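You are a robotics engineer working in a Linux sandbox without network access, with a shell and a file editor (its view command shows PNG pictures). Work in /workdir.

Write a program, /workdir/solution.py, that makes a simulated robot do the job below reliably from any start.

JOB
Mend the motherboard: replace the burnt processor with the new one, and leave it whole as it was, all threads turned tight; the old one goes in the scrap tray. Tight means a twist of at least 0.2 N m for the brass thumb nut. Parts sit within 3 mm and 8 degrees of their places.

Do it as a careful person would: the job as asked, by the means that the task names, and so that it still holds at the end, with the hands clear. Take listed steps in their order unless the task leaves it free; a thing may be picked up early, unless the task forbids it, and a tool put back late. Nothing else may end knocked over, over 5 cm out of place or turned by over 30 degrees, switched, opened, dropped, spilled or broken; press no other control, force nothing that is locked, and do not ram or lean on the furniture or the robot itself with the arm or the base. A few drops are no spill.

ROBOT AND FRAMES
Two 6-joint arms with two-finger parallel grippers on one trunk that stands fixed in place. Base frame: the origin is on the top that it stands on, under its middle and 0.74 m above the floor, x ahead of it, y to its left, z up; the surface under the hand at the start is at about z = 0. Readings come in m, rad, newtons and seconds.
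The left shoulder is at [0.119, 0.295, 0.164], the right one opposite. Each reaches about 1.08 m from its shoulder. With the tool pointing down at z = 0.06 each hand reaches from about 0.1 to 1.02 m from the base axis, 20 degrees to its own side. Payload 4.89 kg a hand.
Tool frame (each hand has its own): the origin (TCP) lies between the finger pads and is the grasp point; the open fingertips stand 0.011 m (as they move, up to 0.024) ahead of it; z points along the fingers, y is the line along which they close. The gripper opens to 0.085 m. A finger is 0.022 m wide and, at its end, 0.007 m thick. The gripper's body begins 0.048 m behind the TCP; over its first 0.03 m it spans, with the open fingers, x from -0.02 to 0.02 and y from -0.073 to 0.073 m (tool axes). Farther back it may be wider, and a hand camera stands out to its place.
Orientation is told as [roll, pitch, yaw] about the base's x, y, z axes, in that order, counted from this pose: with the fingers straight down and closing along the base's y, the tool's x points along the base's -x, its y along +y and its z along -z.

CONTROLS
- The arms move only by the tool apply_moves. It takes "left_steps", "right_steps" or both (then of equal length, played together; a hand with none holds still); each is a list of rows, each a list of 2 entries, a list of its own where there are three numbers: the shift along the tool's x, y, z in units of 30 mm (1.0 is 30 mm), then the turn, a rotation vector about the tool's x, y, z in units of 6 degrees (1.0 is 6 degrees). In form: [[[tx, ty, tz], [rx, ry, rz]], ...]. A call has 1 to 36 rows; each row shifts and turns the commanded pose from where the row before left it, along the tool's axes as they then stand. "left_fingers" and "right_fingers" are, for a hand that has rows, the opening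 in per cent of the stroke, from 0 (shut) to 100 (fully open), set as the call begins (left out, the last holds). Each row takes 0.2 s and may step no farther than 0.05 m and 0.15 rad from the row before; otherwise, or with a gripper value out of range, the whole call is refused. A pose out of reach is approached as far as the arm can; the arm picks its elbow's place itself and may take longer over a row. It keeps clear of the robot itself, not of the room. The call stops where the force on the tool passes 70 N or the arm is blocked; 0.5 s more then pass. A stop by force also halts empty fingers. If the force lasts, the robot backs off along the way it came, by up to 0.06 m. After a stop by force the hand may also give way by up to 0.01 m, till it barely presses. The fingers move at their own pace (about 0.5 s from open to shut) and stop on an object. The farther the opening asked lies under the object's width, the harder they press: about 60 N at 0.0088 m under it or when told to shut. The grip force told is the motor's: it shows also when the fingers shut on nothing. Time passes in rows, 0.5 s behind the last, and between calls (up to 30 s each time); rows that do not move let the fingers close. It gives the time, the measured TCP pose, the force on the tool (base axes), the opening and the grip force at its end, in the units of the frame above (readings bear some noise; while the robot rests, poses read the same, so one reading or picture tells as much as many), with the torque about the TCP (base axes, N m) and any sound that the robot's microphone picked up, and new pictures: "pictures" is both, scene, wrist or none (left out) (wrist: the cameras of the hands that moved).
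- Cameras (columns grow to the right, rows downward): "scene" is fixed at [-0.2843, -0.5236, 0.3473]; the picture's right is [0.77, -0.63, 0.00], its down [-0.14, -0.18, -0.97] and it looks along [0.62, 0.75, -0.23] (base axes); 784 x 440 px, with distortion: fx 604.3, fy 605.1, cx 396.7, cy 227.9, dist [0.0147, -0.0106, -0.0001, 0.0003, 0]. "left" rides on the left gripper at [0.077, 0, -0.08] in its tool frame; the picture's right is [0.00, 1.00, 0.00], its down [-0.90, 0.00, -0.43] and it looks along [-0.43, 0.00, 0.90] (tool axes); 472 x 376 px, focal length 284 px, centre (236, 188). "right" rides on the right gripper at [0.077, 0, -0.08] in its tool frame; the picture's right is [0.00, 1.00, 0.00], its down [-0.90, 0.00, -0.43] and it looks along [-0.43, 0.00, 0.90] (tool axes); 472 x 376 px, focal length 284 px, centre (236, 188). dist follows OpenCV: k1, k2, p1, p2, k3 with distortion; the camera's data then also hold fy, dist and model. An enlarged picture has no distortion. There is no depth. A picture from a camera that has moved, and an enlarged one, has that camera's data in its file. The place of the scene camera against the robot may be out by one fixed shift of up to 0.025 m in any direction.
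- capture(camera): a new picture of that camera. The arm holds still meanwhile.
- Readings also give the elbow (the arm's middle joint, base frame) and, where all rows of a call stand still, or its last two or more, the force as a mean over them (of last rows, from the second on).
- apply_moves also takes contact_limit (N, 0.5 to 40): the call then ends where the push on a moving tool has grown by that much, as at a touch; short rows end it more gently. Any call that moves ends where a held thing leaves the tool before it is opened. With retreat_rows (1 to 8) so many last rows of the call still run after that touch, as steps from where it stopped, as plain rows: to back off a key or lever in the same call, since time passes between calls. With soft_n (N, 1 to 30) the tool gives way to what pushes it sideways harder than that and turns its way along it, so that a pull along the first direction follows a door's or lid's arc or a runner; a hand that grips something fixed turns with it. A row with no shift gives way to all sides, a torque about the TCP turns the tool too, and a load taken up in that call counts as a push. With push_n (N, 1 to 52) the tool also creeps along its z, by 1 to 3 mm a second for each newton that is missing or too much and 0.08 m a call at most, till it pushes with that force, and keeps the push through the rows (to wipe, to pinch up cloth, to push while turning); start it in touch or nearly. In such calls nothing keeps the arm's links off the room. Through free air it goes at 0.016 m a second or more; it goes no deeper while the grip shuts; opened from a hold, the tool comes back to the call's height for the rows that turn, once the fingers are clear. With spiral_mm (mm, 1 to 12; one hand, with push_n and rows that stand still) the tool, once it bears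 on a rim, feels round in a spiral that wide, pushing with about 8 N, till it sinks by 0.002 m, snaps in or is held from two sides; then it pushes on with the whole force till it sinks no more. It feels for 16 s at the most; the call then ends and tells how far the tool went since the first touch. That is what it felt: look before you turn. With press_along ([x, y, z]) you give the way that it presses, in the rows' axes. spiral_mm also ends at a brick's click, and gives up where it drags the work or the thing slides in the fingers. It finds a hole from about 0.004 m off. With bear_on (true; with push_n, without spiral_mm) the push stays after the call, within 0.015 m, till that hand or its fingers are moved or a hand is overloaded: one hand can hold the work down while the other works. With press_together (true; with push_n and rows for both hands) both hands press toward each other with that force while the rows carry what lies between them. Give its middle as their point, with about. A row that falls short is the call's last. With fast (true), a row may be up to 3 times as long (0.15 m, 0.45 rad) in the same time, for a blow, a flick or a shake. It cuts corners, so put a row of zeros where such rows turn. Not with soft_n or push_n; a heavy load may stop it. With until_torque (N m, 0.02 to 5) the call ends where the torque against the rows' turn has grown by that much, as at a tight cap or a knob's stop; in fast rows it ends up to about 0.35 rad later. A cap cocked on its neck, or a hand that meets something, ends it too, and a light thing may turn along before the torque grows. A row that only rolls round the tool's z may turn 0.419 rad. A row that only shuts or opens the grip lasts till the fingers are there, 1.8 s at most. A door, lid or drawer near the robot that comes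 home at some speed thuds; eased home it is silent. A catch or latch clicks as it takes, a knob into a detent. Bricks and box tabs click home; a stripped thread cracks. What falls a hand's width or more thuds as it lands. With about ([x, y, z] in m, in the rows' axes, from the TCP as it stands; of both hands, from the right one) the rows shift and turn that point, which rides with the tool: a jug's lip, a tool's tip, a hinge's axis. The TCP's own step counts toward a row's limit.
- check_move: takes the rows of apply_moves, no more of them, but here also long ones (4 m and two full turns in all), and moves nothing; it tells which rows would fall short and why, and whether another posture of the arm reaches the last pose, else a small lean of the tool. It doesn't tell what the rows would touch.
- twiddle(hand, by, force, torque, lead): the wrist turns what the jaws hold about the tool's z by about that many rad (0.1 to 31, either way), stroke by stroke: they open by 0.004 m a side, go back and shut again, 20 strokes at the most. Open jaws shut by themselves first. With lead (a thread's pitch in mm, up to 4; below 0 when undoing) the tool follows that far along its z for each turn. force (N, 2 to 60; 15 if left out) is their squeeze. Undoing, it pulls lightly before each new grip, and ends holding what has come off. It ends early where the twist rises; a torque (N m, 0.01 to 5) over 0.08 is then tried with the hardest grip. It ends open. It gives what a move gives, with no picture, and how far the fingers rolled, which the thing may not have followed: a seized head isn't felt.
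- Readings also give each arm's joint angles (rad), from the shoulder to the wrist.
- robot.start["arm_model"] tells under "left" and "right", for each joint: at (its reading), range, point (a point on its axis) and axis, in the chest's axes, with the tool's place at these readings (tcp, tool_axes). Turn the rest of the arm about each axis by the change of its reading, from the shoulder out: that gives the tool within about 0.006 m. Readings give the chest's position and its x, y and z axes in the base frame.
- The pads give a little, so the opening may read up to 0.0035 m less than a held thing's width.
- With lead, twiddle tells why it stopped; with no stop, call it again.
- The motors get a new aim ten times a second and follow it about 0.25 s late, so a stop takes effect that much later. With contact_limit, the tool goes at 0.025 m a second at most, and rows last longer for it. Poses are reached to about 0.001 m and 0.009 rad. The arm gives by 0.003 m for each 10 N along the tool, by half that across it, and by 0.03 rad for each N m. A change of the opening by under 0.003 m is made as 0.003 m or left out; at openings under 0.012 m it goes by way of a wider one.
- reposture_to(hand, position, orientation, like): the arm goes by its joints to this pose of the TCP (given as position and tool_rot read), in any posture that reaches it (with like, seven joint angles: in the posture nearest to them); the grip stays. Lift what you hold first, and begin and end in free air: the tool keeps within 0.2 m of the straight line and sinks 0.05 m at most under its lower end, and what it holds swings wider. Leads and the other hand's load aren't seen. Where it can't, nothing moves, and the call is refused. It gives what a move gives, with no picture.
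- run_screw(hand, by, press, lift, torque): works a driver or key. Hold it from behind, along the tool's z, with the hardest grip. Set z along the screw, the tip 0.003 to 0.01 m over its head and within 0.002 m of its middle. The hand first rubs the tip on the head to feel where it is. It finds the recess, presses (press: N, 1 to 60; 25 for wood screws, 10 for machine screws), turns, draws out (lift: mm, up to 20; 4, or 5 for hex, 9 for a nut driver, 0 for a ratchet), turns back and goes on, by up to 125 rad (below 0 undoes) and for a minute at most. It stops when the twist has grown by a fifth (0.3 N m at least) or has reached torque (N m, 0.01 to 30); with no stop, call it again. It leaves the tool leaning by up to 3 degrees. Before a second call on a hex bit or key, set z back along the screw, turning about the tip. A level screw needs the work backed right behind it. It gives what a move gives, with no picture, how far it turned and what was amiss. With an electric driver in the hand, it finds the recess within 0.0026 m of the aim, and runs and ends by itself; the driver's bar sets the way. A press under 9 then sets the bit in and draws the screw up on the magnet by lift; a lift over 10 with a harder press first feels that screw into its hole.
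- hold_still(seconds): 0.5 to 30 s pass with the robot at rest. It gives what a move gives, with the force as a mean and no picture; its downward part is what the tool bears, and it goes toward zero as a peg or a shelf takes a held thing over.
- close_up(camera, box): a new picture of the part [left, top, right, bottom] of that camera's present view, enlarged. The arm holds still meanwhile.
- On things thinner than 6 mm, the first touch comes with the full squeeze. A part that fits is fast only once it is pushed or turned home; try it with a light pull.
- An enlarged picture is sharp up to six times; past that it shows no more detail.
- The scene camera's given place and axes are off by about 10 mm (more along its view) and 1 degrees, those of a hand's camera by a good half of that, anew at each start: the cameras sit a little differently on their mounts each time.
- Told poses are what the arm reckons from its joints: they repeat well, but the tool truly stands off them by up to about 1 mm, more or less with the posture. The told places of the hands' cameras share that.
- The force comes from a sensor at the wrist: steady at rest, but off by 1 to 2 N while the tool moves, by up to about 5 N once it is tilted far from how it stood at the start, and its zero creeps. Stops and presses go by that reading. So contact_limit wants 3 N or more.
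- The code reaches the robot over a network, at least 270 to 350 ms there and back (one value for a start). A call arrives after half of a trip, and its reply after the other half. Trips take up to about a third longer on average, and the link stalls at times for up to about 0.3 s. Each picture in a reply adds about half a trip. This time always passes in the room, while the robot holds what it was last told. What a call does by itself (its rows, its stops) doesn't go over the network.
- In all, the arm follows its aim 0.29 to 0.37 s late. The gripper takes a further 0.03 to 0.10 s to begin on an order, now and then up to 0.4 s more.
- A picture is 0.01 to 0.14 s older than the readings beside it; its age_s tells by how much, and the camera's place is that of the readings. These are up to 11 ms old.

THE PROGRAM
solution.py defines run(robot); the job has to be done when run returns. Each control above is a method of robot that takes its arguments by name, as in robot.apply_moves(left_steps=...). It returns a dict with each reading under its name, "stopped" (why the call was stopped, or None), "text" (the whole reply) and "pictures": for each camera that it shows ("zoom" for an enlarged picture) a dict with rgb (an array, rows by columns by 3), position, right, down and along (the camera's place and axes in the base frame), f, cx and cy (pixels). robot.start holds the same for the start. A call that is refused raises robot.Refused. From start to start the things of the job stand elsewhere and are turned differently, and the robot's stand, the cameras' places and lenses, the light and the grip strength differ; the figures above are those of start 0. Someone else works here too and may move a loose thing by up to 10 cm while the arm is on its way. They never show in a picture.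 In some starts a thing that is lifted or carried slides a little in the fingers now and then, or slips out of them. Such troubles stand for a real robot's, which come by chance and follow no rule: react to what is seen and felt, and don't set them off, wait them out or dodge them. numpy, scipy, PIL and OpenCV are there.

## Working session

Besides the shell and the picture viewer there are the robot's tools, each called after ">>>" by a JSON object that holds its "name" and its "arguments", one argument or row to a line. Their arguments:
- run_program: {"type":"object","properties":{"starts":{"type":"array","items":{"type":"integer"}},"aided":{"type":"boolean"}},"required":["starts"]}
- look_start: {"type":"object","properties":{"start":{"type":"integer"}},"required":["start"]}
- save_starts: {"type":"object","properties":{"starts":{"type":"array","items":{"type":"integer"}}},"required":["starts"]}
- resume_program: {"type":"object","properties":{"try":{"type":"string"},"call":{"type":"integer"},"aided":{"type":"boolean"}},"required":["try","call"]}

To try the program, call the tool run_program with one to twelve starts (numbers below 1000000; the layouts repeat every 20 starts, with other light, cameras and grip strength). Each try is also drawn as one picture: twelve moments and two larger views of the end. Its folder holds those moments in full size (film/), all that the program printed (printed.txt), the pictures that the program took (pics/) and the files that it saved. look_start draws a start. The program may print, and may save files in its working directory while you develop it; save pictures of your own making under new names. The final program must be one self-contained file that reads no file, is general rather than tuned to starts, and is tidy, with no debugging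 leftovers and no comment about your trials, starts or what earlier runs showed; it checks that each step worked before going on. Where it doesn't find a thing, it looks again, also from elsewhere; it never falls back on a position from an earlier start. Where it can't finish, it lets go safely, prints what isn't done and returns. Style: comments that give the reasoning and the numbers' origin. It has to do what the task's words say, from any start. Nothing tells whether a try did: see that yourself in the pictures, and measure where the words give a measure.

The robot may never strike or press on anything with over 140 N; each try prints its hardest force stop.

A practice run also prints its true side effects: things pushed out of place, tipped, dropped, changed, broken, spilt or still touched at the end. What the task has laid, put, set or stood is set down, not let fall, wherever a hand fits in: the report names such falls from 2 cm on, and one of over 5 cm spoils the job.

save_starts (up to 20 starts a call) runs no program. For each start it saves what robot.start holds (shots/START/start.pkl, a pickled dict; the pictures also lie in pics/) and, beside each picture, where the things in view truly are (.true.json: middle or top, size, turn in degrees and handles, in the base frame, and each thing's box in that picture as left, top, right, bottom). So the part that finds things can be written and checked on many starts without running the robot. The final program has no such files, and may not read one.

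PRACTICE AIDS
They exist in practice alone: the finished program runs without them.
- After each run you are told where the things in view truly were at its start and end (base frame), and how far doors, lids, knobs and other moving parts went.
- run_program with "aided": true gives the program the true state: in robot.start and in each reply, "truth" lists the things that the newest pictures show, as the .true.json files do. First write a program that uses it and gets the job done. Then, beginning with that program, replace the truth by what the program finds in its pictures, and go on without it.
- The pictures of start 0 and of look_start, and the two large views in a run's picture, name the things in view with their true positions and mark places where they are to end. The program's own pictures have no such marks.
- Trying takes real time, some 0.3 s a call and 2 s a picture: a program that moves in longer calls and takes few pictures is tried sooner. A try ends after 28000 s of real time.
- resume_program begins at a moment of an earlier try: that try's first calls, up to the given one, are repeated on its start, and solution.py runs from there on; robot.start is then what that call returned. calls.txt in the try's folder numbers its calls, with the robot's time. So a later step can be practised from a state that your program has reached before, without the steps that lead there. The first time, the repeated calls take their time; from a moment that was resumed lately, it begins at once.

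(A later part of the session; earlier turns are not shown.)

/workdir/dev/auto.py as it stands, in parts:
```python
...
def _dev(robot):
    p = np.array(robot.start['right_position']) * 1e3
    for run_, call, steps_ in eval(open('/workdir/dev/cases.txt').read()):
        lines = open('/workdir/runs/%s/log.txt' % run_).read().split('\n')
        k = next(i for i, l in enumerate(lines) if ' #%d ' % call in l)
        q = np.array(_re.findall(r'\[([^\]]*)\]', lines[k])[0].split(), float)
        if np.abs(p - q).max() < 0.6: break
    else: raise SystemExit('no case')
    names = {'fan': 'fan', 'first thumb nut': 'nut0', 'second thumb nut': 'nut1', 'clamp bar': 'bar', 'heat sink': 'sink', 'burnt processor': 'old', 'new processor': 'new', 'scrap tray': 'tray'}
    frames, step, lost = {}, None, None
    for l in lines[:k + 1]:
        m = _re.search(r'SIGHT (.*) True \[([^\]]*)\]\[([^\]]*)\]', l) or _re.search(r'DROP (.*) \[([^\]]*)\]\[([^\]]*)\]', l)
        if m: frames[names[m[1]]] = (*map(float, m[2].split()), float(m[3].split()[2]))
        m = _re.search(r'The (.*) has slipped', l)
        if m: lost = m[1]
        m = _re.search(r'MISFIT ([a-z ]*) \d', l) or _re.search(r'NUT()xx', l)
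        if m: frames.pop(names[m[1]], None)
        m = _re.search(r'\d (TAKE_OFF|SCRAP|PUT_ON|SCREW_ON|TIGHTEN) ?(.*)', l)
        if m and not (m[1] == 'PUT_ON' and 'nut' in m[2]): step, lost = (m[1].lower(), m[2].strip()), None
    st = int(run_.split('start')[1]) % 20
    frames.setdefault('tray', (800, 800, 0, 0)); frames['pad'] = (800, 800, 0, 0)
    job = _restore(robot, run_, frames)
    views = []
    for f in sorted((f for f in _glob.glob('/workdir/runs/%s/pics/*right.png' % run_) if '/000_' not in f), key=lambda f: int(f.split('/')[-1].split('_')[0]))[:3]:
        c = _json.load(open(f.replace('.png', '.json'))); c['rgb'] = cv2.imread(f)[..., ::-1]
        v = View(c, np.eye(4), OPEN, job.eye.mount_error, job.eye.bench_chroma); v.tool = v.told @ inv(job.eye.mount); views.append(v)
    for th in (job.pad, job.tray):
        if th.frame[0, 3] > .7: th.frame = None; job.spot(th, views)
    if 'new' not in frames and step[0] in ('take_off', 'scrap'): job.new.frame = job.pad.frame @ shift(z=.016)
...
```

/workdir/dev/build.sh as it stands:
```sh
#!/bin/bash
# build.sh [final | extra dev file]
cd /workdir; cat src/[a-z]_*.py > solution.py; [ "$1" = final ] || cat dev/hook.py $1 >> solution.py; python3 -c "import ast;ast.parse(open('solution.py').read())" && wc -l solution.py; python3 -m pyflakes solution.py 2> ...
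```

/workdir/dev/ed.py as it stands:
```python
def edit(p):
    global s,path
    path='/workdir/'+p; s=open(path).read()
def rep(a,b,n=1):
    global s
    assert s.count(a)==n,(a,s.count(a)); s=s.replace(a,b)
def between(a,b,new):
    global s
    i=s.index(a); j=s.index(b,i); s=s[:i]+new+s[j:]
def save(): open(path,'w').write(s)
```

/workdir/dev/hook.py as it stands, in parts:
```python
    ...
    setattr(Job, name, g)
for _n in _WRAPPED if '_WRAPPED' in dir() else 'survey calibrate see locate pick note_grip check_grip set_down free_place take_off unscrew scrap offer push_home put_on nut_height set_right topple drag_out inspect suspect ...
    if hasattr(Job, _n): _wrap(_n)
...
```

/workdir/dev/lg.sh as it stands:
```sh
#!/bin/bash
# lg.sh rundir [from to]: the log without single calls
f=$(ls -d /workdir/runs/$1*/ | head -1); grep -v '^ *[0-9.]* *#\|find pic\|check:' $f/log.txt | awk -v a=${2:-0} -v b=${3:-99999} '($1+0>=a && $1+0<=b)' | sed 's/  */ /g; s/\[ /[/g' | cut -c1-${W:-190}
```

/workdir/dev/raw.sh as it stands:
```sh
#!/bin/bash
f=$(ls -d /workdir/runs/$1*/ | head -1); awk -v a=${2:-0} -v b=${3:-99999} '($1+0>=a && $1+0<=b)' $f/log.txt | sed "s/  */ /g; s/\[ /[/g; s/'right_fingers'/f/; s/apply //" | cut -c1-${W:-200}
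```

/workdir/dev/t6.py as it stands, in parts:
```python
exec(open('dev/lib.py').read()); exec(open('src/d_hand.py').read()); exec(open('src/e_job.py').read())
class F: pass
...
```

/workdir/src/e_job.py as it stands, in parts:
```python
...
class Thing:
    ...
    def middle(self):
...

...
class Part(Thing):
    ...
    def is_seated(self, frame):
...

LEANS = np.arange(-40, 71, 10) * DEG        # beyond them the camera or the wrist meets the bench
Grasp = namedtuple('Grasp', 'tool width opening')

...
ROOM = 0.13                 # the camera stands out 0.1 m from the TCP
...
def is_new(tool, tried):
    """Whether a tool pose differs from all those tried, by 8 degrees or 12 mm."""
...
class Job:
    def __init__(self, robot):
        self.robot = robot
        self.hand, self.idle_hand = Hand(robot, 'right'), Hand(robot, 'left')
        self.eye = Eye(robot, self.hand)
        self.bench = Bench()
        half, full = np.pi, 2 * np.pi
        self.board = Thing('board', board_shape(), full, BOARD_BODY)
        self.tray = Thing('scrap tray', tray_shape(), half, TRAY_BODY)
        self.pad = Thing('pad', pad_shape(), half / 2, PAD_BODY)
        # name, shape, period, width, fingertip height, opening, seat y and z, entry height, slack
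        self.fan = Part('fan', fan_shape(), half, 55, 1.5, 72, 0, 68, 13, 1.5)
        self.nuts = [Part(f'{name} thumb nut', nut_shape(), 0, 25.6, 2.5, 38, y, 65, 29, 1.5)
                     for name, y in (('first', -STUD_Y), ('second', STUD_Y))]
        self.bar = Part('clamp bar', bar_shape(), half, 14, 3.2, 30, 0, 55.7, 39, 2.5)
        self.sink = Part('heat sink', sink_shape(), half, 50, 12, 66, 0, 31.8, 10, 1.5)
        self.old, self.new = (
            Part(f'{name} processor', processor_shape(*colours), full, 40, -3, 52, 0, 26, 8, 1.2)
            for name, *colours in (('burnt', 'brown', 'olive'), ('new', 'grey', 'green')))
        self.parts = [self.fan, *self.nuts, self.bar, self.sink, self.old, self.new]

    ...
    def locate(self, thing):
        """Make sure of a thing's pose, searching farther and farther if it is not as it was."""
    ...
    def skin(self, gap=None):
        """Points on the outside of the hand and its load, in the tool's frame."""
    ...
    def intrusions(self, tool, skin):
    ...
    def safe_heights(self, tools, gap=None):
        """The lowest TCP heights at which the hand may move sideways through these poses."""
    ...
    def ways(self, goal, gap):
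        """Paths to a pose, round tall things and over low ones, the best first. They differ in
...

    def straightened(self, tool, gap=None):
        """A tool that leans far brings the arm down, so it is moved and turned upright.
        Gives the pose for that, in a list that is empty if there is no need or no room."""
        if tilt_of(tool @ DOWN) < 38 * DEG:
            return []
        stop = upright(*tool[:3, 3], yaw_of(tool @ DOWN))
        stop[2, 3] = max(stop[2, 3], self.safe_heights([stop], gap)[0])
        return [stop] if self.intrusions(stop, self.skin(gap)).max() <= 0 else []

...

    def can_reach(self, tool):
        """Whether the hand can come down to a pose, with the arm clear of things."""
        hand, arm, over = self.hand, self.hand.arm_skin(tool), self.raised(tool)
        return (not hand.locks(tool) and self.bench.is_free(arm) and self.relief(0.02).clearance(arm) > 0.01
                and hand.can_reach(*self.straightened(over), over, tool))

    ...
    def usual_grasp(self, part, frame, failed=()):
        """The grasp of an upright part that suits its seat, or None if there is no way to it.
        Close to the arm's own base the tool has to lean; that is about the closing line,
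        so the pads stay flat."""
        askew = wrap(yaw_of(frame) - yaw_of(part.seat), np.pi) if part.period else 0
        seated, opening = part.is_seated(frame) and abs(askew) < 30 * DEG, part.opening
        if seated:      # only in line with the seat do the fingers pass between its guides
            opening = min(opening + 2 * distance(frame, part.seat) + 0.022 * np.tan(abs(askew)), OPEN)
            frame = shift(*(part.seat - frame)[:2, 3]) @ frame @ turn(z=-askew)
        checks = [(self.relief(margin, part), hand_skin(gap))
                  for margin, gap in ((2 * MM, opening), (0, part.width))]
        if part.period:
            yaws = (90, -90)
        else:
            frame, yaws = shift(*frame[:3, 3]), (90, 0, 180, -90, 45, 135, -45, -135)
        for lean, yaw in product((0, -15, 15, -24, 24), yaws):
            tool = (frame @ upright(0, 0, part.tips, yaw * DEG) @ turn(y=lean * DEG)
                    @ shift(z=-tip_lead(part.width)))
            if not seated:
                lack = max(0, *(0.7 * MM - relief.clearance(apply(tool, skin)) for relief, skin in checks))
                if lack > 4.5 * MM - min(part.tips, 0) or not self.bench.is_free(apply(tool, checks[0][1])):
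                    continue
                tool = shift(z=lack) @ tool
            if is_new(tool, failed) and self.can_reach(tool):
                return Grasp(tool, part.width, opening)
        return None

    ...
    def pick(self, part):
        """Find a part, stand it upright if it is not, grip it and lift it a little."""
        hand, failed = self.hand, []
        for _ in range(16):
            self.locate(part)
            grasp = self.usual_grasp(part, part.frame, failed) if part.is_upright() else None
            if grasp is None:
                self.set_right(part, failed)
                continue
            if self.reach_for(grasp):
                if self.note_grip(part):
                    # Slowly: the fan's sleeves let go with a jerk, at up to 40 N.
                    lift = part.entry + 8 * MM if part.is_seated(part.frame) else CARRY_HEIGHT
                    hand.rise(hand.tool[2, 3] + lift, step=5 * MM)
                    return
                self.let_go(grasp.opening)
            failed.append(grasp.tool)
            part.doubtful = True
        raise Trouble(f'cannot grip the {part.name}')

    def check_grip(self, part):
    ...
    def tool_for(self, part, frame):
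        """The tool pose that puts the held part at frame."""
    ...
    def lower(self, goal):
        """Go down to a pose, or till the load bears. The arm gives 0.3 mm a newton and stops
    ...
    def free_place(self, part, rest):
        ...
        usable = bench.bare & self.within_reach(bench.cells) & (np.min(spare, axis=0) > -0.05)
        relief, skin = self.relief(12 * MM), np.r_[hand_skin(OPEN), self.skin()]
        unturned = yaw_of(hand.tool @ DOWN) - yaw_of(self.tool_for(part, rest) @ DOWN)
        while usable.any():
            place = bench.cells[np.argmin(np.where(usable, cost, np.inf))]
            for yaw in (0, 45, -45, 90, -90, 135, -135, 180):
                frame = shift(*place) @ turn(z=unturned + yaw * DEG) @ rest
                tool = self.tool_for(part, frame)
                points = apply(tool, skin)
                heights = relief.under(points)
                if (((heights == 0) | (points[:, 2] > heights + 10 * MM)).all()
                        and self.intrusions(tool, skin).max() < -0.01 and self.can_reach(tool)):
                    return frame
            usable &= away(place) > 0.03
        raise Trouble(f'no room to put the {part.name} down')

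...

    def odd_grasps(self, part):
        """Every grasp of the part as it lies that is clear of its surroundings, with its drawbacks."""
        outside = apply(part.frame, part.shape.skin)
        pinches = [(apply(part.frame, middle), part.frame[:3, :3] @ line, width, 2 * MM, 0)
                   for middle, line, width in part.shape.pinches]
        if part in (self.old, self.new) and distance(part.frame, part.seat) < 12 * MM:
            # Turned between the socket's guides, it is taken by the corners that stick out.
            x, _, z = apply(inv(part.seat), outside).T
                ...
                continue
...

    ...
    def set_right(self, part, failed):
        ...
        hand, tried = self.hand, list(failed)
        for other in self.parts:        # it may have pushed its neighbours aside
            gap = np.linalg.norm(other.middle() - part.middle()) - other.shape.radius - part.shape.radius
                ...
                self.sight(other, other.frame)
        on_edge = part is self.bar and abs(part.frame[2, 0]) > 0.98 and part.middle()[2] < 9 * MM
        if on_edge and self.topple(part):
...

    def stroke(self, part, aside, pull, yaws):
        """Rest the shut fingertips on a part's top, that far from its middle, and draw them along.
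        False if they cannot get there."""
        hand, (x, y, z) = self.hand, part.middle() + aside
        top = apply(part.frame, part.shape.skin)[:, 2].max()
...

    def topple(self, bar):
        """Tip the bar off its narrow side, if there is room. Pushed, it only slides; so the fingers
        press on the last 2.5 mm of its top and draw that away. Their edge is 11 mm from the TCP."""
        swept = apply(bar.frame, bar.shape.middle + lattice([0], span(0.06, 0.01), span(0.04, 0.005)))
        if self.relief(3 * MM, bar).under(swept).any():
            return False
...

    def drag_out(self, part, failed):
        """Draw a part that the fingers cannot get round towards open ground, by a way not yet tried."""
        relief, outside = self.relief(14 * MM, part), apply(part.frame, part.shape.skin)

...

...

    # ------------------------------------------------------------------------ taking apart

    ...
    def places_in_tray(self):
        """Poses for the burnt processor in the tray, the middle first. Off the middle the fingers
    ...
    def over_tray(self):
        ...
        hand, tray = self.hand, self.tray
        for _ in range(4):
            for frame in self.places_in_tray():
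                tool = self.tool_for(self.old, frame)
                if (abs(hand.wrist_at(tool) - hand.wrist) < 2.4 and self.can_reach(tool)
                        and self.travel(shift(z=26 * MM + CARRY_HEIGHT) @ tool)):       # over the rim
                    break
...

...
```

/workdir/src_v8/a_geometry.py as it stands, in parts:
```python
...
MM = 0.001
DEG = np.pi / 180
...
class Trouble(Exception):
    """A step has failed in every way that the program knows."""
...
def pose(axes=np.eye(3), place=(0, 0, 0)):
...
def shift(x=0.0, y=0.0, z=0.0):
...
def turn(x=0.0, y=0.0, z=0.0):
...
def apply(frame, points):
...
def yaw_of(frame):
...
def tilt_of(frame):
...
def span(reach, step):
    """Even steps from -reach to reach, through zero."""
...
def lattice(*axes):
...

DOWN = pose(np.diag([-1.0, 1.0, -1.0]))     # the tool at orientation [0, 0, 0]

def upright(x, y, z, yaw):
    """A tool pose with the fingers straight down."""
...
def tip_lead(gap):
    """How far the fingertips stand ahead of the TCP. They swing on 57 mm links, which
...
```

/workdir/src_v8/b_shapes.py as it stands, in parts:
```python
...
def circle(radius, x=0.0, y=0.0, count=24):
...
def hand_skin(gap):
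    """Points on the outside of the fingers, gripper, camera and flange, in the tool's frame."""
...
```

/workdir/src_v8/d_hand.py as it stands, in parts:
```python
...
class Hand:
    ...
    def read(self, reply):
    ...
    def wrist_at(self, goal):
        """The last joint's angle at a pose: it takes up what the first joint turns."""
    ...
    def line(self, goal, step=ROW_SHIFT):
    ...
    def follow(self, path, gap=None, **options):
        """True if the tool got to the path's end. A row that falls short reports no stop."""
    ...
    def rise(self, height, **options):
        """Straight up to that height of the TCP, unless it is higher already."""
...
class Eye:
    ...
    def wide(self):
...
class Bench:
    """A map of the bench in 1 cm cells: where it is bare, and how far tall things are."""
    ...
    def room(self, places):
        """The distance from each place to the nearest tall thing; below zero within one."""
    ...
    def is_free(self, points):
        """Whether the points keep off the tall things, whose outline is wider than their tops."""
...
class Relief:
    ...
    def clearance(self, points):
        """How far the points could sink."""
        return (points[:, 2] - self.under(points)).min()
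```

View /workdir/pics/m.png

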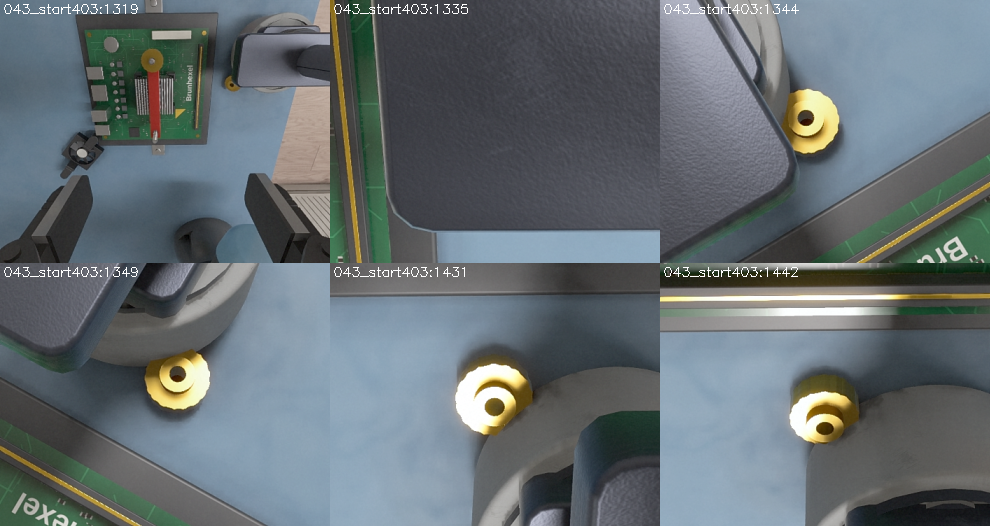

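```bash
cd /workdir; W=250 dev/raw.sh "043*403" 2616 2640 | grep -v 'find pic\|check' | head; sed -n 1,150p src/c_vision.py
```

```text
2629.9 #1452 21 {f: 44.2} [48.8 47.9 62.5] [-0.2 -30.1 -138.1] F [-0.2, 1.6, 0.7] Mz 0.09 gap 37.1 0.0 
2631.1 #1453 2 [48.8 47.8 62.7] [-0.2 -30.1 -138.1] F [0.0, 1.6, 0.7] Mz 0.08 gap 37.1 0.0 >> right hand out of reach, approached as far as the arm can: row 1 (row 1: the arm would meet the robot's body; short by 0.01 m and 0.0 rad)
2632.3 #1454 9 {'contact_limit': 5} [48.8 47.8 62.7] [-0.2 -30.1 -138.1] F [0.0, 1.8, 0.6] Mz 0.09 gap 37.1 0.0 >> right hand out of reach, approached as far as the arm can: row 1 (row 1: the arm would meet the robot's body; short by 0.004 m and 0.0 
2633.4 #1455 1 {f: 44.2} [48.8 47.8 62.7] [-0.2 -30.1 -138.1] F [-0.1, 1.9, 0.7] Mz 0.1 gap 37.1 0.0 
2634.7 #1456 2 [48.1 47. 62.6] [0.4 -30. -138.4] F [0.0, 1.5, 1.1] Mz 0.1 gap 37.1 0.0 
2634.7 LOCATE second thumb nut
2634.7 PRINT Looking for the second thumb nut.
# ---------------------------------------------------------------------------- seeing

def ramp(value, zero, one):
    return np.clip((value - zero) / (one - zero), 0, 1)


def chroma(rgb):
    """log(red / green) and log(green / blue), which shade and exposure hardly change."""
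    logs = np.log(rgb + 4)
    return logs[..., :2] - logs[..., 1:]


BLUE_MAT = np.array([-0.22, -0.14])     # the bench's chroma under the usual light


class View:
    """A picture of the wrist camera with everything needed to measure in it."""

    def __init__(self, picture, tool, gap, mount_error, bench_chroma):
        self.rgb = cv2.GaussianBlur(np.asarray(picture['rgb'], np.float32), (0, 0), 0.7)
        axes = np.array([picture['right'], picture['down'], picture['along']]).T
        self.told = pose(Rotation.from_matrix(axes).as_matrix(), picture['position'])
        self.camera = self.told @ mount_error
        self.focal = picture['f']
        self.centre = np.array([picture['cx'], picture['cy']]) - 0.5     # to array indices
        self.size = np.array(self.rgb.shape[1::-1])
        self.tool, self.gap, self.bench_chroma = tool, gap, bench_chroma

    def project(self, points):
        """Pixels of points in the camera's frame."""
        return points[..., :2] / np.maximum(points[..., 2:], 1e-3) * self.focal + self.centre

    def pixels(self, points):
        """Pixels of points in the base frame."""
        return self.project(apply(inv(self.camera), points))

    def scale(self, frame):
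        """Pixels to the metre at a thing's distance."""
        return self.focal / max((inv(self.camera) @ frame)[2, 3], 0.05)

    def shows(self, points):
        """Which points in the base frame lie in the picture and clear of the fingers."""
        pixels, to_tool = self.pixels(points), inv(self.tool)
        inside = ((pixels > 3) & (pixels < self.size - 4)).all(1)
        inside[inside] = ~blocked(apply(to_tool, points[inside]),
                                  apply(to_tool, self.camera[:3, 3]), finger_solids(self.gap))
        return inside

    @lru_cache(3)       # a fit uses three views at most
    def colours(self):
        """How much each pixel has of each of COLOURS, from 0 to 1. The limits lie midway
        between the chromas and brightnesses of the things themselves. A colour cast shifts
        all chromas alike, so the bench serves as the white balance."""
        both, level = chroma(self.rgb), self.rgb.max(2)
        red, yellow = np.moveaxis(both - np.clip(self.bench_chroma - BLUE_MAT, -0.18, 0.18), 2, 0)
        plain = ramp(np.hypot(red - 0.04, yellow - 0.06), 0.28, 0.16)
        brass = ramp(red, -0.25, -0.1) * ramp(red, 0.9, 0.65) * ramp(yellow, 0.3, 0.6)
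        glare = ramp(self.rgb[..., 1], 225, 245)        # a lamp's image in metal has no colour
        maps = dict(
            bench=ramp(np.linalg.norm(both - self.bench_chroma, axis=2), 0.2, 0.11),
            green=ramp(np.minimum(-red, yellow), 0.08, 0.2),
            red=ramp(red, 0.5, 0.75),
            pink=ramp(red, 0.15, 0.27) * ramp(red, 0.75, 0.6) * ramp(yellow, 0.25, 0.12),
            gold=np.maximum(brass, 0.5 * glare),
            brown=ramp(red, 0, 0.15) * ramp(red, 0.9, 0.65) * ramp(yellow, 0.15, 0.35),
            olive=ramp(np.hypot(red + 0.04, yellow - 0.22), 0.17, 0.1),
            grey=plain,
            light=plain * ramp(level, 60, 95),
            dark=plain * ramp(level, 100, 70))
        return np.stack([maps[name] for name in COLOURS], -1).astype(np.float32)

    @lru_cache(12)      # three views at four blurs
    def evidence(self, blur):
        """Layers for the search, from -100 to 100: each colour, then the local edge direction as
        the cosine and sine of twice its angle. All are zero (no evidence) where the fingers are."""
        gx, gy = (cv2.Sobel(self.rgb, -1, *order) / 4 for order in ((1, 0), (0, 1)))
        xx, yy, xy = (gx * gx).sum(2), (gy * gy).sum(2), (gx * gy).sum(2)
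        direction = np.stack([xx - yy, 2 * xy], -1) / (xx + yy + 150)[..., None]
        layers = np.concatenate([2 * self.colours() - 1, direction], -1) * self.clear_of_fingers[..., None]
        layers = np.round(100 * cv2.GaussianBlur(layers, (0, 0), blur)).astype(np.int8)
        return np.pad(layers, ((1, 1), (1, 1), (0, 0)))

    @cached_property
    def clear_of_fingers(self):
        columns, rows = (np.arange(2, size, 4) for size in self.size)
        rays = (lattice(rows, columns)[:, ::-1] - self.centre) / self.focal
        to_tool = inv(self.tool) @ self.camera
        far = apply(to_tool, np.c_[rays, np.ones(len(rays))])
        clear = ~blocked(far, to_tool[:3, 3], finger_solids(self.gap))
        clear = clear.reshape(len(rows), len(columns)).astype(np.float32)
        return cv2.resize(clear, tuple(map(int, self.size)))

    def outline(self, shape, frame, clip=True):
        """Which edge points of a shape the camera can see, their pixels and edge normals."""
        eye = apply(inv(frame), self.camera[:3, 3])
        seen = ~blocked(shape.points - shape.moved, eye, shape.solids)
        if clip:
            seen &= self.shows(apply(frame, shape.points))
        points = shape.points[seen]
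        pixels = self.pixels(apply(frame, points))
        ahead = self.pixels(apply(frame, points + 0.1 * MM * shape.directions[seen])) - pixels
        ahead /= np.linalg.norm(ahead, axis=1)[:, None] + 1e-12
        return seen, pixels, ahead[:, ::-1] * [1, -1]

    def match(self, shape, frame, shifts, step):
        """How well the picture agrees with the shape at frame + each shift: colour, edges."""
        layers = self.evidence(max(round(0.8 * step * self.scale(frame)), 1) / 2)     # blurred by 0.4 steps
        to_camera = inv(self.camera)
        moved = (to_camera[:3, :3] @ shifts.T).astype(np.float32)[..., None]
        samples = 120 if len(shifts) < 5000 else 40

        def cells(points):
            """Where the layers of each point's pixel begin, for each shift."""
            x, y, z = apply(to_camera @ frame, points).T.astype(np.float32)[:, None] + moved
            scale = np.float32(self.focal) / np.maximum(z, 1e-3)
            column, row = (np.clip(value * scale + float(centre + 1.5), 0, int(size + 1)).astype(np.int32)
                           for value, centre, size in zip((x, y), self.centre, self.size))
            return (row * layers.shape[1] + column) * layers.shape[2]

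        # A spot beside the thing says nothing if the thing itself is before or behind it.
        # Nor does one on a steep face, which mirrors the bench.
        eye, beside = apply(inv(frame), self.camera[:3, 3]), ~shape.facing.any(1)
        counts = beside | (shape.facing @ frame[2, :3] > 0.4)
        spots = shape.spots[counts]
        hidden = blocked(spots + beside[counts, None] * (spots - eye), eye, shape.solids)
        weights = shape.weights[counts] * ~hidden
        weights[weights < 0] *= min(weights[weights > 0].sum(), 1)      # it takes the colour to be it
        colour = layers.take(cells(spots) + shape.colours[counts]) @ weights / (np.abs(weights).sum() + 1e-6)

        seen, _, normals = self.outline(shape, frame, clip=False)
        worth = np.cumsum(shape.worth[seen])
        keep = np.searchsorted(worth, (np.arange(samples) + 0.5) / samples * worth[-1])
        index, (x, y) = cells(shape.points[seen][keep]) + len(COLOURS), normals[keep].T
        edges = layers.take(index) @ (x * x - y * y) + layers.take(index + 1) @ (2 * x * y)
        return colour / 100, edges / samples / 100

    def snap(self, pixels, normals, reach):
        """Offset along each normal to the nearest strong edge, and a weight from 0 to 1."""
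        steps = span(np.ceil(reach) + 1.5, 0.5)
        profile = 0
        for aside in (-1.5, 0, 1.5):        # three lines side by side average out the grain
            start = pixels + aside * normals[:, ::-1] * [1, -1]
            line = (start[:, None] + steps[:, None] * normals[:, None]).astype(np.float32)
            profile = profile + cv2.remap(self.rgb, line, None, cv2.INTER_CUBIC,
                                          borderMode=cv2.BORDER_REPLICATE) / 3
        slope = np.linalg.norm(profile[:, 2:] - profile[:, :-2], axis=2)
        before, here, after, steps = slope[:, :-2], slope[:, 1:-1], slope[:, 2:], steps[2:-2]
        merit = here / (here + 12) * np.exp(-0.5 * (steps / (0.6 * reach)) ** 2)
        merit *= (here >= before) & (here > after)
        best = np.arange(len(pixels)), merit.argmax(1)
```

```bash
cd /workdir; grep -n -B2 -A16 'BOARD_BODY =' src/b_shapes.py; grep -n 'PCB_TOP\b.*=\|SOCKET_FOOT.*=' src/b_shapes.py; grep -h 'stopped in row' runs/043_start411/log.txt runs/043_start409/log.txt | grep -v 'as much as was asked\|torque' | sed 's/  */ /g' | cut -c1-420 | sed -n '1p;$p'; W=150 dev/lg.sh "043*411" 1088 1400 | grep 'INSPECT\|DRAG\|no way' | sed 's/at \[[^]]*\] pic//' | head -14
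```

```text
176-
177-
178:BOARD_BODY = body(
179-    (rectangle(-90, 110, -105, 105), 4), (box(10, 125), 9),                     # plate, bolts
180-    (rectangle(-75, 95, -85, 85), PCB_TOP), (rectangle(-69, -61, -64, 64), 27),     # board, slot
181-    (rectangle(-50, 2, -82, -72), 30), (rectangle(46, 65, -44, 44), 27),        # connector, capacitors
182-    (circle(10.5, 60, -68), 23), (rectangle(72, 97, -40, 72), 48),              # cell, ports
183-    (box(19, 19), 26), *((box(4.5, 4.5) + corner, 30) for corner in box(19, 19)),   # socket, its guides
184-    *((box(5.3, 5.3) + corner, 40) for corner in box(23.3, 23.3)),              # the heat sink's guides
185-    *((circle(radius, y=y), top) for y in (-STUD_Y, STUD_Y) for radius, top in ((5.5, 25), (3.2, STUD_TOP))))
186-TRAY_BODY = body((box(65, 55), 4), *((rectangle(*wall), 26) for wall in (
187-    (-65, -61, -55, 55), (61, 65, -55, 55), (-65, 65, -55, -51), (-65, 65, 51, 55))))
188-PAD_BODY = body((box(35, 35), 3), (box(14, 14), 16))
189-
190-
191-def fan_shape():
192-    shape = Shape(3)
193-    shape.block(box(27.5, 27.5), 0, 12)
194-    shape.edge(circle(9.3, count=48), 12.1)                             # the hub's white label
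142:STUD_TOP, PCB_TOP, SOCKET_FOOT = 94, 18.6, 20.5
151:    shape.edge(GOLD_MARK, PCB_TOP, step=2)
1471.9 #780 apply 10 {'right_fingers': 0.0} [196.2 -1.9 72.6] [ 0.6 0. 89.9] F [-1.2, 0.1, -0.2] Mz 0.0 gap 5.7 3.4 >> stops so far: 1, the hardest at 70 N / stopped in row 10 (right hand): the force on the tool passed its limit at 70 N (the readings are from after the stop); the commanded pose is now the measured one
1794.0 #908 apply 2 {'push_n': 6, 'spiral_mm': 4} [165.7 148.8 45.8] [ 0. -0.2 89.5] F [-1.7, 1.6, -0.3] Mz 0.02 gap 40.0 37.9 >> the right tool went since the first touch: [-0.0001, -0.0012, -0.0024] / stops so far: 1, the hardest at 70 N / stopped in row 2 (right hand): it sank and bears again, or is held from two sides; the commanded pose is now the measured one
1125.1 INSPECT burnt processor True  591 best mid [195.2 -1.1 23.4] tilt 9 col 0.89 met 0.79 t 5 took mid [195. -1. 23.] tilt 9 T [
1136.0 DRAG_OUT burnt processor
1173.1 INSPECT burnt processor True  617 best mid [195.1 -1.2 23.6] tilt 9 col 0.84 met 0.78 t 5 took mid [195. -1. 24.] tilt 9 T
1184.0 DRAG_OUT burnt processor
1220.3 INSPECT burnt processor True  643 best mid [195.1 -1.3 23.3] tilt 9 col 0.92 met 0.76 t 4 took mid [195. -1. 23.] tilt 9 T [
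1230.5 DRAG_OUT burnt processor
1267.8 INSPECT burnt processor True  669 best mid [195.5 -1. 23.4] tilt 6 col 0.91 met 0.76 t 4 took mid [195. -1. 23.] tilt 6 T [1
1277.7 DRAG_OUT burnt processor
1314.4 INSPECT burnt processor True  695 best mid [195. -1.2 23.1] tilt 9 col 0.92 met 0.75 t 4 took mid [195. -1. 23.] tilt 9 T [1
1324.5 DRAG_OUT burnt processor
1361.9 INSPECT burnt processor True  721 best mid [195.3 -0.9 23.5] tilt 6 col 0.92 met 0.75 t 5 took mid [195. -1. 23.] tilt 6 T [
1372.7 DRAG_OUT burnt processor
```

```bash
cd /workdir; cat dev/state.py; cat dev/t33.py; cat dev/mock.py | head -50
```

```text
"""a Job on a fake robot with a run's bench map"""
import os,sys,pickle,glob,time
exec(''.join(open(f).read() for f in sorted(glob.glob('/workdir/src/[a-z]_*.py'))))
np.set_printoptions(precision=3,suppress=True,linewidth=170)
def six(T): return '%s %s'%(np.round(T[:3,3]*1e3,1),np.round(rotation_vector(T)/DEG,1))
class R:
    Refused=KeyError
    def __init__(s,k):
        st=pickle.load(open('/workdir/shots/%d/start.pkl'%(k%20),'rb'))
        s.start=st; s.rep=dict(st); s.T={k:pose(Rotation.from_euler('xyz',st[k+'_tool_rot']).as_matrix(),st[k+'_position'])@DOWN for k in ('left','right')}; s.t=0; s.log=[]
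    def apply_moves(s,**k):
        for side in ('left','right'):
            rows=k.get(side+'_steps',[]); assert len(rows)<=36
            for a,b in rows:
                s.T[side]=s.T[side]@twist(np.r_[np.array(a)*.03,np.array(b)*6*DEG])
            s.rep[side+'_position']=s.T[side][:3,3]; s.rep[side+'_tool_rot']=Rotation.from_matrix((s.T[side]@DOWN)[:3,:3]).as_euler('xyz')
            x,y=apply(s.T[side],[0,0,-.242])[:2]-[.06,-.42]
            if side=='right': s.rep['right_joint angles']=[0]*6+[wrap(np.arctan2(y,x)-np.arcsin(min(.134/np.hypot(x,y),1))-yaw_of(s.T[side]@DOWN))]
            if side+'_fingers' in k: s.rep[side+'_finger_gap']=k[side+'_fingers']*.00085+getattr(s,'squeeze',0)
        return dict(s.rep,stopped=None,text='')
    def check_move(s,**k): return dict(text='every row is in reach')
_close=Job.close_on
def _close2(self,w,sq=HARD_GRIP): self.robot.squeeze=min(sq,w); r=_close(self,w,sq); return r
Job.close_on=_close2
_rel=Hand.release
def _rel2(self,g): self.robot.squeeze=0; _rel(self,g)
Hand.release=_rel2
def F(x,y,z=0,yaw=0): return shift(x*MM,y*MM,z*MM)@turn(z=yaw*DEG)
def job(run,tray,pad,**frames):
    d=glob.glob('/workdir/runs/%s*/'%run)[0]; r=R(int(run.split('start')[1])); j=Job(r)
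    j.board.frame=np.load(d+'cal.npz')['b']; j.tray.frame=tray; j.pad.frame=pad
    j.bench.bare=cv2.imread(d+'map.png')[...,0].ravel()>0; j.bench.finish((j.board,j.tray,j.pad))
    for p in j.parts: p.seat=p.frame=j.board.frame@p.in_board
    j.new.frame=pad@shift(z=.016)
    for n,f in frames.items(): (j.nuts[int(n[-1])] if n.startswith('nut') else getattr(j,n)).frame=f
    r.T['left']=upright(.45,.2,.5,0); j.idle_hand.play([STILL]); put(j,upright(.3,-.2,.2,90*DEG)); return j
def put(j,T): j.robot.T['right']=T; j.hand.play([STILL])
def trace(*names):
    for n in names:
        def mk(n,f):
            def g(self,*a,**k):
                t=time.process_time(); r=f(self,*a,**k)
                show=lambda x: six(x) if isinstance(x,np.ndarray) and x.shape==(4,4) else six(x.tool@DOWN)+' w%.0f'%(x.width*1e3) if isinstance(x,Grasp) else getattr(x,'name',x)
                print('  ',n,*[show(x) for x in a if not isinstance(x,list)],'->',show(r),'%.1fs'%(time.process_time()-t)); return r
            return g
        setattr(Job,n,mk(n,getattr(Job,n)))
exec(open('/workdir/dev/state.py').read())
trace('free_place','set_down')
for name,sw in (('new',0),('new',-21),('new',-60),('new',45),('sink',-30),('bar',30),('bar',-30),('fan',-30)):
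    j=job('040_start108',F(250,-220,0,90),F(8,-132,0,23),fan=F(131,-120,0,90),nut0=F(280,-100),nut1=F(340,-315),bar=F(440,-380),sink=F(340,-455),old=F(250,-220,4,90))
    part=getattr(j,name); T=part.seat@upright(0,0,part.tips,90*DEG)@shift(z=-tip_lead(part.width)); put(j,T); j.close_on(part.width); part.grip=inv(T)@part.seat@turn(x=sw*DEG); j.hand.load=part
    put(j,shift(z=part.entry+.01)@T); print(name,sw)
    try: j.put_away(part); print('    tool',six(j.hand.tool@DOWN),'lean %.0f'%(tilt_of(j.hand.tool@DOWN)/DEG),'part tilt %.0f'%(tilt_of(part.frame)/DEG))
    except Trouble as e: print(e)
# a dry run against a fake robot, to catch typos: true poses are taken as believed
import sys,pickle,os; os.chdir('/tmp'); src=open('/workdir/solution.py').read(); exec(src)
st=pickle.load(open('/workdir/shots/4/start.pkl','rb'))
class R:
    Refused=KeyError
    def __init__(s):
        s.start=st; s.rep=dict(st); s.T={k:pose(Rotation.from_euler('xyz',st[k+'_tool_rot']).as_matrix(),st[k+'_position'])@DOWN for k in ('left','right')}; s.t=0
    def apply_moves(s,**k):
        for side in ('left','right'):
            rows=k.get(side+'_steps',[]); assert len(rows)<=36
            for a,b in rows:
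                a,b=np.array(a)*.03,np.array(b)*6*DEG; assert np.linalg.norm(a)<=.05 and (np.linalg.norm(b)<=.15 or not any(b[:2])),(a,b)
                y0=yaw_of(s.T[side]@DOWN); s.T[side]=s.T[side]@twist(np.r_[a,b]); s.t+=.2
            s.t+=.9*bool(rows)
            s.rep[side+'_position']=s.T[side][:3,3]; s.rep[side+'_tool_rot']=Rotation.from_matrix((s.T[side]@DOWN)[:3,:3]).as_euler('xyz')
            x,y=apply(s.T[side],[0,0,-.25])[:2]-[.06,-.42]
            if side=='right': s.rep['right_joint angles']=[0]*6+[wrap(np.arctan2(y,x)-.28-yaw_of(s.T[side]@DOWN))]
            if side+'_fingers' in k: s.rep[side+'_finger_gap']=k[side+'_fingers']*.00085+getattr(s,'squeeze',0); s.squeeze=0
        return dict(s.rep,stopped=None,text='',clock=s.t)
    def twiddle(s,**k): return dict(s.rep,stopped=None,text='torque asked for',clock=s.t)
    def check_move(s,**k): return dict(text='every row is in reach')
    def capture(s,**k): return dict(pictures={'right':st['pictures']['right']},text='')
    def close_up(s,**k): return dict(pictures={'zoom':st['pictures']['right']},text='')
r=R()
def find(views,shape,guess,*a,**k): return Fit(guess,1,1)
def refine(views,shape,guess,*a,**k): return Fit(guess,1,1)
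def as_seen(v,s,f): return s
def survey(self):
    self.board.frame=shift(.165,.05); self.tray.frame=shift(.25,-.22)@turn(z=np.pi/2); self.pad.frame=shift(.063,-.121)@turn(z=.15); self.eye.bench_chroma=np.zeros(2)
    c=self.bench.cells; self.bench.bare=(c[:,0]>-.06)&(c[:,0]<.68)&(np.abs(c[:,1]-.05)<.7)&~((c[:,0]>.36)&(np.abs(c[:,1]-.13)<.21))&(np.linalg.norm(c[:,:2]-[.06,-.42],axis=1)>.09)&(np.linalg.norm(c[:,:2],axis=1)>.05)
    self.bench.finish((self.board,self.tray,self.pad))
    for p in self.parts: p.seat=p.frame=self.board.frame@p.in_board
    self.new.frame=self.pad.frame@shift(z=.016)
Job.survey=survey
_c=Job.close_on
def close_on(self,w,sq=HARD_GRIP): r.squeeze=min(sq,w); return _c(self,w,sq)
Job.close_on=close_on
_J['truth']=[dict(name='fan nut bar sink new burnt',centre=[0,0,0],yaw=0)]
class _Robot(_Robot):
    def __getattr__(s,n):
        f=super().__getattr__(n)
        def g(**k):
            t=_J['truth']; x=f(**k); _J['truth']=t; return x
        return g
_start_number=lambda r:int(sys.argv[1])
run(r); print('done',r.t)
```

```bash
cd /workdir; cat > /tmp/e.py <<'EOF'
exec(open('/workdir/dev/ed.py').read())
edit('src/d_hand.py')
rep('''        return (points[:, 2] - self.under(points)).min()
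''','''        return (points[:, 2] - self.under(points)).min()

    def is_clear(self, points, height):
        """Whether the points are that high over any thing; the bare bench does not count."""
        under = self.under(points)
        return ((under == 0) | (points[:, 2] > under + height)).all()
''')
save()
edit('src/e_job.py')
rep('''        self.bench = Bench()
''','''        self.bench = Bench()
        self.bumps = 0
''')
between('    def straightened(','    def can_reach(','''    def straightened(self, tool, gap=None, most=FAR_LEAN):
        """A tool that leans more than that is moved and turned upright. Gives the pose for it,
        in a list that is empty if there is no need or no room."""
        if tilt_of(tool @ DOWN) < most:
            return []
        stop = upright(*tool[:3, 3], yaw_of(tool @ DOWN))
        stop[2, 3] = max(stop[2, 3], self.safe_heights([stop], gap)[0])
        return [stop] if self.intrusions(stop, self.skin(gap)).max() <= 0 else []

    def travel(self, goal, gap=None):
        """Go to a pose; an empty hand takes that opening on the way. True if it got there.
        If there is no way, or the arm falls short on it, it tries once more with the tool upright."""
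        hand = self.hand
        gap = None if hand.load else gap
        for most in (FAR_LEAN, 5 * DEG):
            stops = [stop for end in (hand.tool, goal) for stop in self.straightened(end, gap, most)]
            for stop in (*stops, goal):
                path = next(filter(hand.can_follow, self.ways(stop, gap)), None)
                arrived = path is not None and hand.follow(path, gap)
                if path is not None and hand.reply['stopped']:
                    self.back_off()
                    return False
            if arrived:
                return True
        return False

    def back_off(self):
        """The hand has met something that was not known to be there. It must not keep doing so."""
        self.hand.rise(self.hand.tool[2, 3] + 0.05)
        self.bumps += 1
        if self.bumps > 2:
            raise Trouble('something unseen is in the way')

''')
rep('''Grasp = namedtuple''','''FAR_LEAN = 38 * DEG                         # leaning more, the tool brings the arm down among things
Grasp = namedtuple''')
rep('''                points = apply(tool, skin)
                heights = relief.under(points)
                if (((heights == 0) | (points[:, 2] > heights + 10 * MM)).all()
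''','''                if (relief.is_clear(apply(tool, skin), 10 * MM)
''')
rep('''            failed.append(grasp.tool)
            part.doubtful = True
        raise Trouble(f'cannot grip''','''            failed.append(grasp.tool)
            self.take_stock(part)
            part.doubtful = True
        raise Trouble(f'cannot grip''')
between('''        for other in self.parts:        # it may have pushed''','''        on_edge = ''','''        self.take_stock(part)
''')
rep('''    def odd_grasps(self, part):''','''    def take_stock(self, part):
        """Look at the loose things round a part that gives trouble. It may have pushed them aside,
        or lie on one that somebody has moved here from up to 0.1 m off."""
        for other in (self.tray, *(other for other in self.parts if not other.is_seated(other.frame))):
            gap = np.linalg.norm(other.middle() - part.middle()) - other.shape.radius - part.shape.radius
            if other is not part and gap < 0.11 and not other.doubtful:
                with suppress(Trouble):     # it may be hidden under the part
                    self.locate(other)

    def odd_grasps(self, part):''')
between('''        hand, (x, y, z) = self.hand, part.middle() + aside''','''    def topple(''','''        hand, middle, skin = self.hand, part.middle() + aside, hand_skin(0)
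        top, relief = apply(part.frame, part.shape.skin)[:, 2].max(), self.relief(2 * MM, part)
        for lean, yaw in product((0, -20, 20), yaws):
            tool = upright(*middle, yaw) @ turn(y=lean * DEG) @ shift(z=-tip_lead(0))
            tool = shift(z=top - apply(tool, skin)[:, 2].min()) @ tool
            points = swept(apply(tool, skin), pull)
            if not (relief.clearance(points) > -2 * MM and self.bench.is_free(points)
                    and self.can_reach(tool) and self.travel(shift(z=0.035) @ tool, gap=0)):
                continue
            self.lower(shift(z=middle[2] - top) @ tool)
            on_top = hand.tool[2, 3] < tool[2, 3] + 3 * MM
            if on_top:      # the push takes about a second to build up
                hand.follow([hand.tool] * 5 + hand.line(shift(*pull) @ hand.tool, 2 * MM), push_n=5)
                part.frame, part.doubtful = shift(*pull) @ part.frame, True
            hand.rise(hand.tool[2, 3] + 0.04)
            if on_top:
                return True
        return False

''')
rep('''        swept = apply(bar.frame, bar.shape.middle + lattice([0], span(0.06, 0.01), span(0.04, 0.005)))
        if self.relief(3 * MM, bar).under(swept).any():''','''        ground = apply(bar.frame, bar.shape.middle + lattice([0], span(0.06, 0.01), span(0.04, 0.005)))
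        if self.relief(3 * MM, bar).under(ground).any():''')
between('''        relief, outside = self.relief(14 * MM, part), apply''','''    # ------------------------------------------------------------------------ taking apart''','''        wide, narrow = (self.relief(margin, part) for margin in (14 * MM, -2 * MM))
        outside = apply(part.frame, part.shape.skin)

        def crowding(pull):
            return (wide.under(outside + pull).mean() + 0.1 * np.linalg.norm(pull)
                    + max(-narrow.clearance(swept(outside, pull)), 0)
                    + 0.3 * max(ROOM - self.bench.room(part.middle() + pull), 0)
                    + (not is_new(shift(*part.middle() + pull), failed)))

        pulls = [np.r_[pull, 0] for reach in (0.015, 0.03) for pull in circle(reach, count=16)]
        for pull in sorted(pulls, key=crowding)[:6]:
            failed.append(shift(*part.middle() + pull))
            if self.stroke(part, 0, pull, np.array(ANY_YAW) * DEG):
                return
        raise Trouble(f'cannot reach the {part.name}')

''')
rep('''frame, yaws = shift(*frame[:3, 3]), (90, 0, 180, -90, 45, 135, -45, -135)''','''frame, yaws = shift(*frame[:3, 3]), ANY_YAW''')
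rep('''FAR_LEAN = 38''','''ANY_YAW = (90, 0, 180, -90, 45, 135, -45, -135)     # degrees, the wrist's easiest first
FAR_LEAN = 38''')
rep('''        for _ in range(4):
            for frame in self.places_in_tray():
                tool = self.tool_for(self.old, frame)
                if (abs(hand.wrist_at(tool) - hand.wrist) < 2.4 and self.can_reach(tool)
''','''        relief = self.relief(6 * MM, tray)
        for _ in range(4):
            for frame in self.places_in_tray():
                tool = self.tool_for(self.old, frame)
                if (abs(hand.wrist_at(tool) - hand.wrist) < 2.4
                        and relief.is_clear(apply(tool, self.skin()), 3 * MM) and self.can_reach(tool)
''')
save()
edit('src/a_geometry.py')
rep('''DOWN = pose(''','''def swept(points, way):
    """The points at even steps of a straight way."""
    return np.concatenate([points + share * way for share in np.linspace(0, 1, 7)])


DOWN = pose(''')
save()
EOF
python3 /tmp/e.py; awk 'length>110{print FILENAME": "FNR}' src/*.py; grep -n 'swept' src/*.py | wc -l; dev/build.sh; python3 dev/mock.py 4 | tail -3; cat dev/restore.py
```

```text
3
2183 solution.py
764 The motherboard is mended.
767 done 767.6000000000171
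import glob as _glob, json as _json
def _restore(robot, run, frames):
    """a Job as it stood in that run: calibration and bench map from its pictures"""
    d = '/workdir/runs/%s/' % run; k = int(run.split('start')[1]) % 20; _J['start'] = k
    first = _pk.load(open('/workdir/shots/%d/start.pkl' % k, 'rb'))
    now = robot.start; robot.start = first; job = Job(robot); job.hand.read(now)
    cal = np.load(d + 'cal.npz'); job.eye.mount_error, job.board.frame, job.eye.bench_chroma = cal['e'], cal['b'], cal['c']
    files = sorted((f for f in _glob.glob(d + 'pics/*right.png') if '/000_' not in f), key=lambda f: int(f.split('/')[-1].split('_')[0]))[:12]
    for f in files:
        c = _json.load(open(f.replace('.png', '.json'))); c['rgb'] = cv2.imread(f)[..., ::-1]
        v = View(c, np.eye(4), OPEN, cal['e'], cal['c']); v.tool = v.told @ inv(job.eye.mount); job.bench.add(v)
    for p in job.parts: p.seat = p.frame = job.board.frame @ p.in_board
    for name, (x, y, z, yaw) in frames.items():
        th = job.nuts[int(name[-1])] if name.startswith('nut') else getattr(job, name)
        th.frame = shift(x * MM, y * MM, z * MM) @ turn(z=yaw * DEG)
    job.bench.finish((job.board, job.tray, job.pad))
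    return job
```

```bash
cd /workdir; python3 - <<'EOF'
exec(open('/workdir/dev/ed.py').read())
edit('dev/auto.py')
rep("for run_, call, steps_ in eval","for run_, call, steps_, over_, lost_ in eval")
rep("    st = int(run_.split('start')[1]) % 20\n","    st = int(run_.split('start')[1]) % 20; frames.update(over_); lost = lost_ or lost\n")
save()
EOF
for x in "401 300 700" "402 300 700"; do set -- $x; W=200 dev/lg.sh "043*$1" $2 $3 | grep -m4 'DROP clamp\|STACK\|TOPPLE'; done
for x in 401 402; do grep -B8 -m1 TOPPLE runs/043_start$x/log.txt | grep '#.*apply' | tail -1 | cut -c1-100; done
for x in 411:590 417:136 416:313 413:242; do grep " #${x#*:} " runs/043_start${x%:*}/log.txt | cut -c1-100; done
```

```text
 347.1 PRINT STACK clamp bar on fan [370.2 -240.3 -0.1][-0.1 0. 0.1] [358.4 -256.9 0. ][0. 0. 0.1]
 352.9 PRINT DROP clamp bar [189.2 -190.1 37.1][-0. -0. 0.1]
 390.1 TOPPLE clamp bar
 441.3 TOPPLE clamp bar
 392.4 PRINT DROP clamp bar [349.7 -366.4 24.5][0. 0.2 -0.4]
 431.7 TOPPLE clamp bar
 445.0 PRINT STACK clamp bar on fan [220.2 130.1 -0.2][-0.1 -0. -0. ] [226.5 125.6 7. ][125.6 3.5 -125.6]
 562.6 TOPPLE clamp bar
 390.1    #209 apply 19 {'right_fingers': 100.0} [ 180.4 -113.7   97.1] [-0.4  0.2 90. ] F [0.6, -0.
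 431.7    #231 apply 31 {'right_fingers': 100.0} [ 340.  -370.8   96.6] [0. 0. 0.] F [0.3, 0.0, -0.4
1125.1    #590 apply 35 {'right_fingers': 100.0} [194.1   5.1 160.3] [  0.1   0.  179.8] F [-0.8, 0.
 269.7    #136 apply 35 {'right_fingers': 100.0} [185.2 -76.  109.7] [ -0.3  -0.1 179.5] F [-0.2, 0.
 567.0    #313 apply 15 {'right_fingers': 100.0} [ 354.6 -227.4  110.5] [ -0.1  -0.1 -90.1] F [-0.7,
 413.8    #242 apply 35 {'right_fingers': 100.0} [258.8 282.6 135.1] [  0.2  -0.1 179.9] F [-0.3, -0
```

```bash
cd /workdir; cat > dev/cases.txt <<'EOF'
[('043_start401',209,1,{},'clamp bar'),('043_start402',231,1,{},'clamp bar'),('043_start411',590,1,{'old':(195,-1,20,0)},'burnt processor'),
('043_start417',136,1,{'fan':(159.6,-24.7,0,0),'nut0':(184,-75,0,0)},'first thumb nut'),
('043_start416',313,1,{'fan':(420,-306,0,0),'new':(355,-232,12,0)},'new processor'),
('043_start413',242,1,{'fan':(232,131,0,0),'nut0':(259,284,12,0)},'first thumb nut')]
EOF
sed -i 's/set_right topple drag_out/set_right take_stock back_off topple drag_out/' dev/hook.py; dev/build.sh dev/auto.py
```

```text
2227 solution.py
```

>>> {"name": "resume_program", "arguments": {
  "try": "043_start402",
  "call": 231,
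  "aided": true
}}

```text
start 402: the program ran to its end; ended at 635 s after 104 calls; force stops 0; side effects: none; picture: runs/044_start402/film.png
truly, at the start (base frame, m): new processor middle [0.029, -0.203, 0.019], turned -59.0 degrees; heat sink middle [0.165, -0.05, 0.044], turned -90.0 degrees; clamp bar middle [0.165, -0.05, 0.06], turned -90.0 degrees; brass thumb nut middle [0.165, 0.0, 0.073], turned -90.0 degrees; brass thumb nut middle [0.165, -0.1, 0.073], turned -90.0 degrees; cooling fan middle [0.165, -0.05, 0.083], turned -90.0 degrees; burnt processor middle [0.165, -0.05, 0.029], turned -90.0 degrees; scrap tray inside top [0.238, -0.237, 0.004], turned 80.0 degrees; cooler leaflet middle [0.497, -0.058, 0.133], turned -110.0 degrees
truly, at the end (base frame, m): new processor middle [0.029, -0.203, 0.019], turned -59.0 degrees; heat sink middle [0.165, -0.05, 0.044], turned -90.0 degrees; clamp bar middle [0.451, -0.4, 0.005], turned -87.0 degrees; brass thumb nut middle [0.34, -0.371, 0.008], turned 71.0 degrees; cooling fan middle [0.22, 0.13, 0.015], turned -90.0 degrees; burnt processor middle [0.165, -0.05, 0.029], turned -90.0 degrees; scrap tray inside top [0.238, -0.237, 0.004], turned 80.0 degrees; scrap tray middle [0.238, -0.237, 0.013], turned 80.0 degrees; cooler leaflet middle [0.497, -0.058, 0.133], turned -110.0 degrees
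0 Looking for the clamp bar.
504 Looking for the clamp bar.
564 Looking for the clamp bar.
630 steps done
```

```bash
cd /workdir; W=170 dev/lg.sh 044 | grep -v 'Looking\|LOCATE\|SUSP\|FREE' | sed 's/at \[[^]]*\] pic//' | tail -16
```

```text
 480.5 SIGHT first thumb nut True [340. -370.8 0.1][-0. -0. -0.2] T [280 219 8] y67.0 t0 [340 -371 8] y71.0 t0
 480.5 TOPPLE clamp bar
 493.8 PLACE [455. -399.7 7. ][125.6 3.6 -125.6]
 493.8 SET_DOWN clamp bar
 527.2 INSPECT clamp bar True  54 best mid [450.2 -400.7 7.9] tilt 90 col 0.93 met 0.73 t 4 took mid [450. -401. 8.] tilt 90 T [450 -401 7] y-87.0 t
 527.2 SET_RIGHT clamp bar
 527.2 TAKE_STOCK clamp bar
 542.4 SIGHT first thumb nut True [339.9 -370.5 0.1][0. -0. -0.2] T [280 219 8] y67.0 t0 [340 -371 8] y71.0 t0
 542.4 TOPPLE clamp bar
 595.7 INSPECT clamp bar True  83 best mid [443.2 -400.6 5.8] tilt 0 col 0.97 met 0.81 t 3 took mid [443. -401. 5.] tilt 0 T [443 -401 5] y-87.0 t0
 616.6 GRIP clamp bar [443.7 -400.7 0.1][0.1 0. 3. ] in tool [-0.1 0.1 26.6] T [444 -401 5] y-87.0 t0
 619.0 PLACE [450. -400. 0.][0. 0. 3.]
 619.0 SET_DOWN clamp bar
 630.6 SIGHT clamp bar True [450.7 -399.7 0. ][0. 0. 2.7] T [451 -400 5] y-87.0 t0
 630.6 PRINT steps done
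 630.6 WITHDRAW 
```

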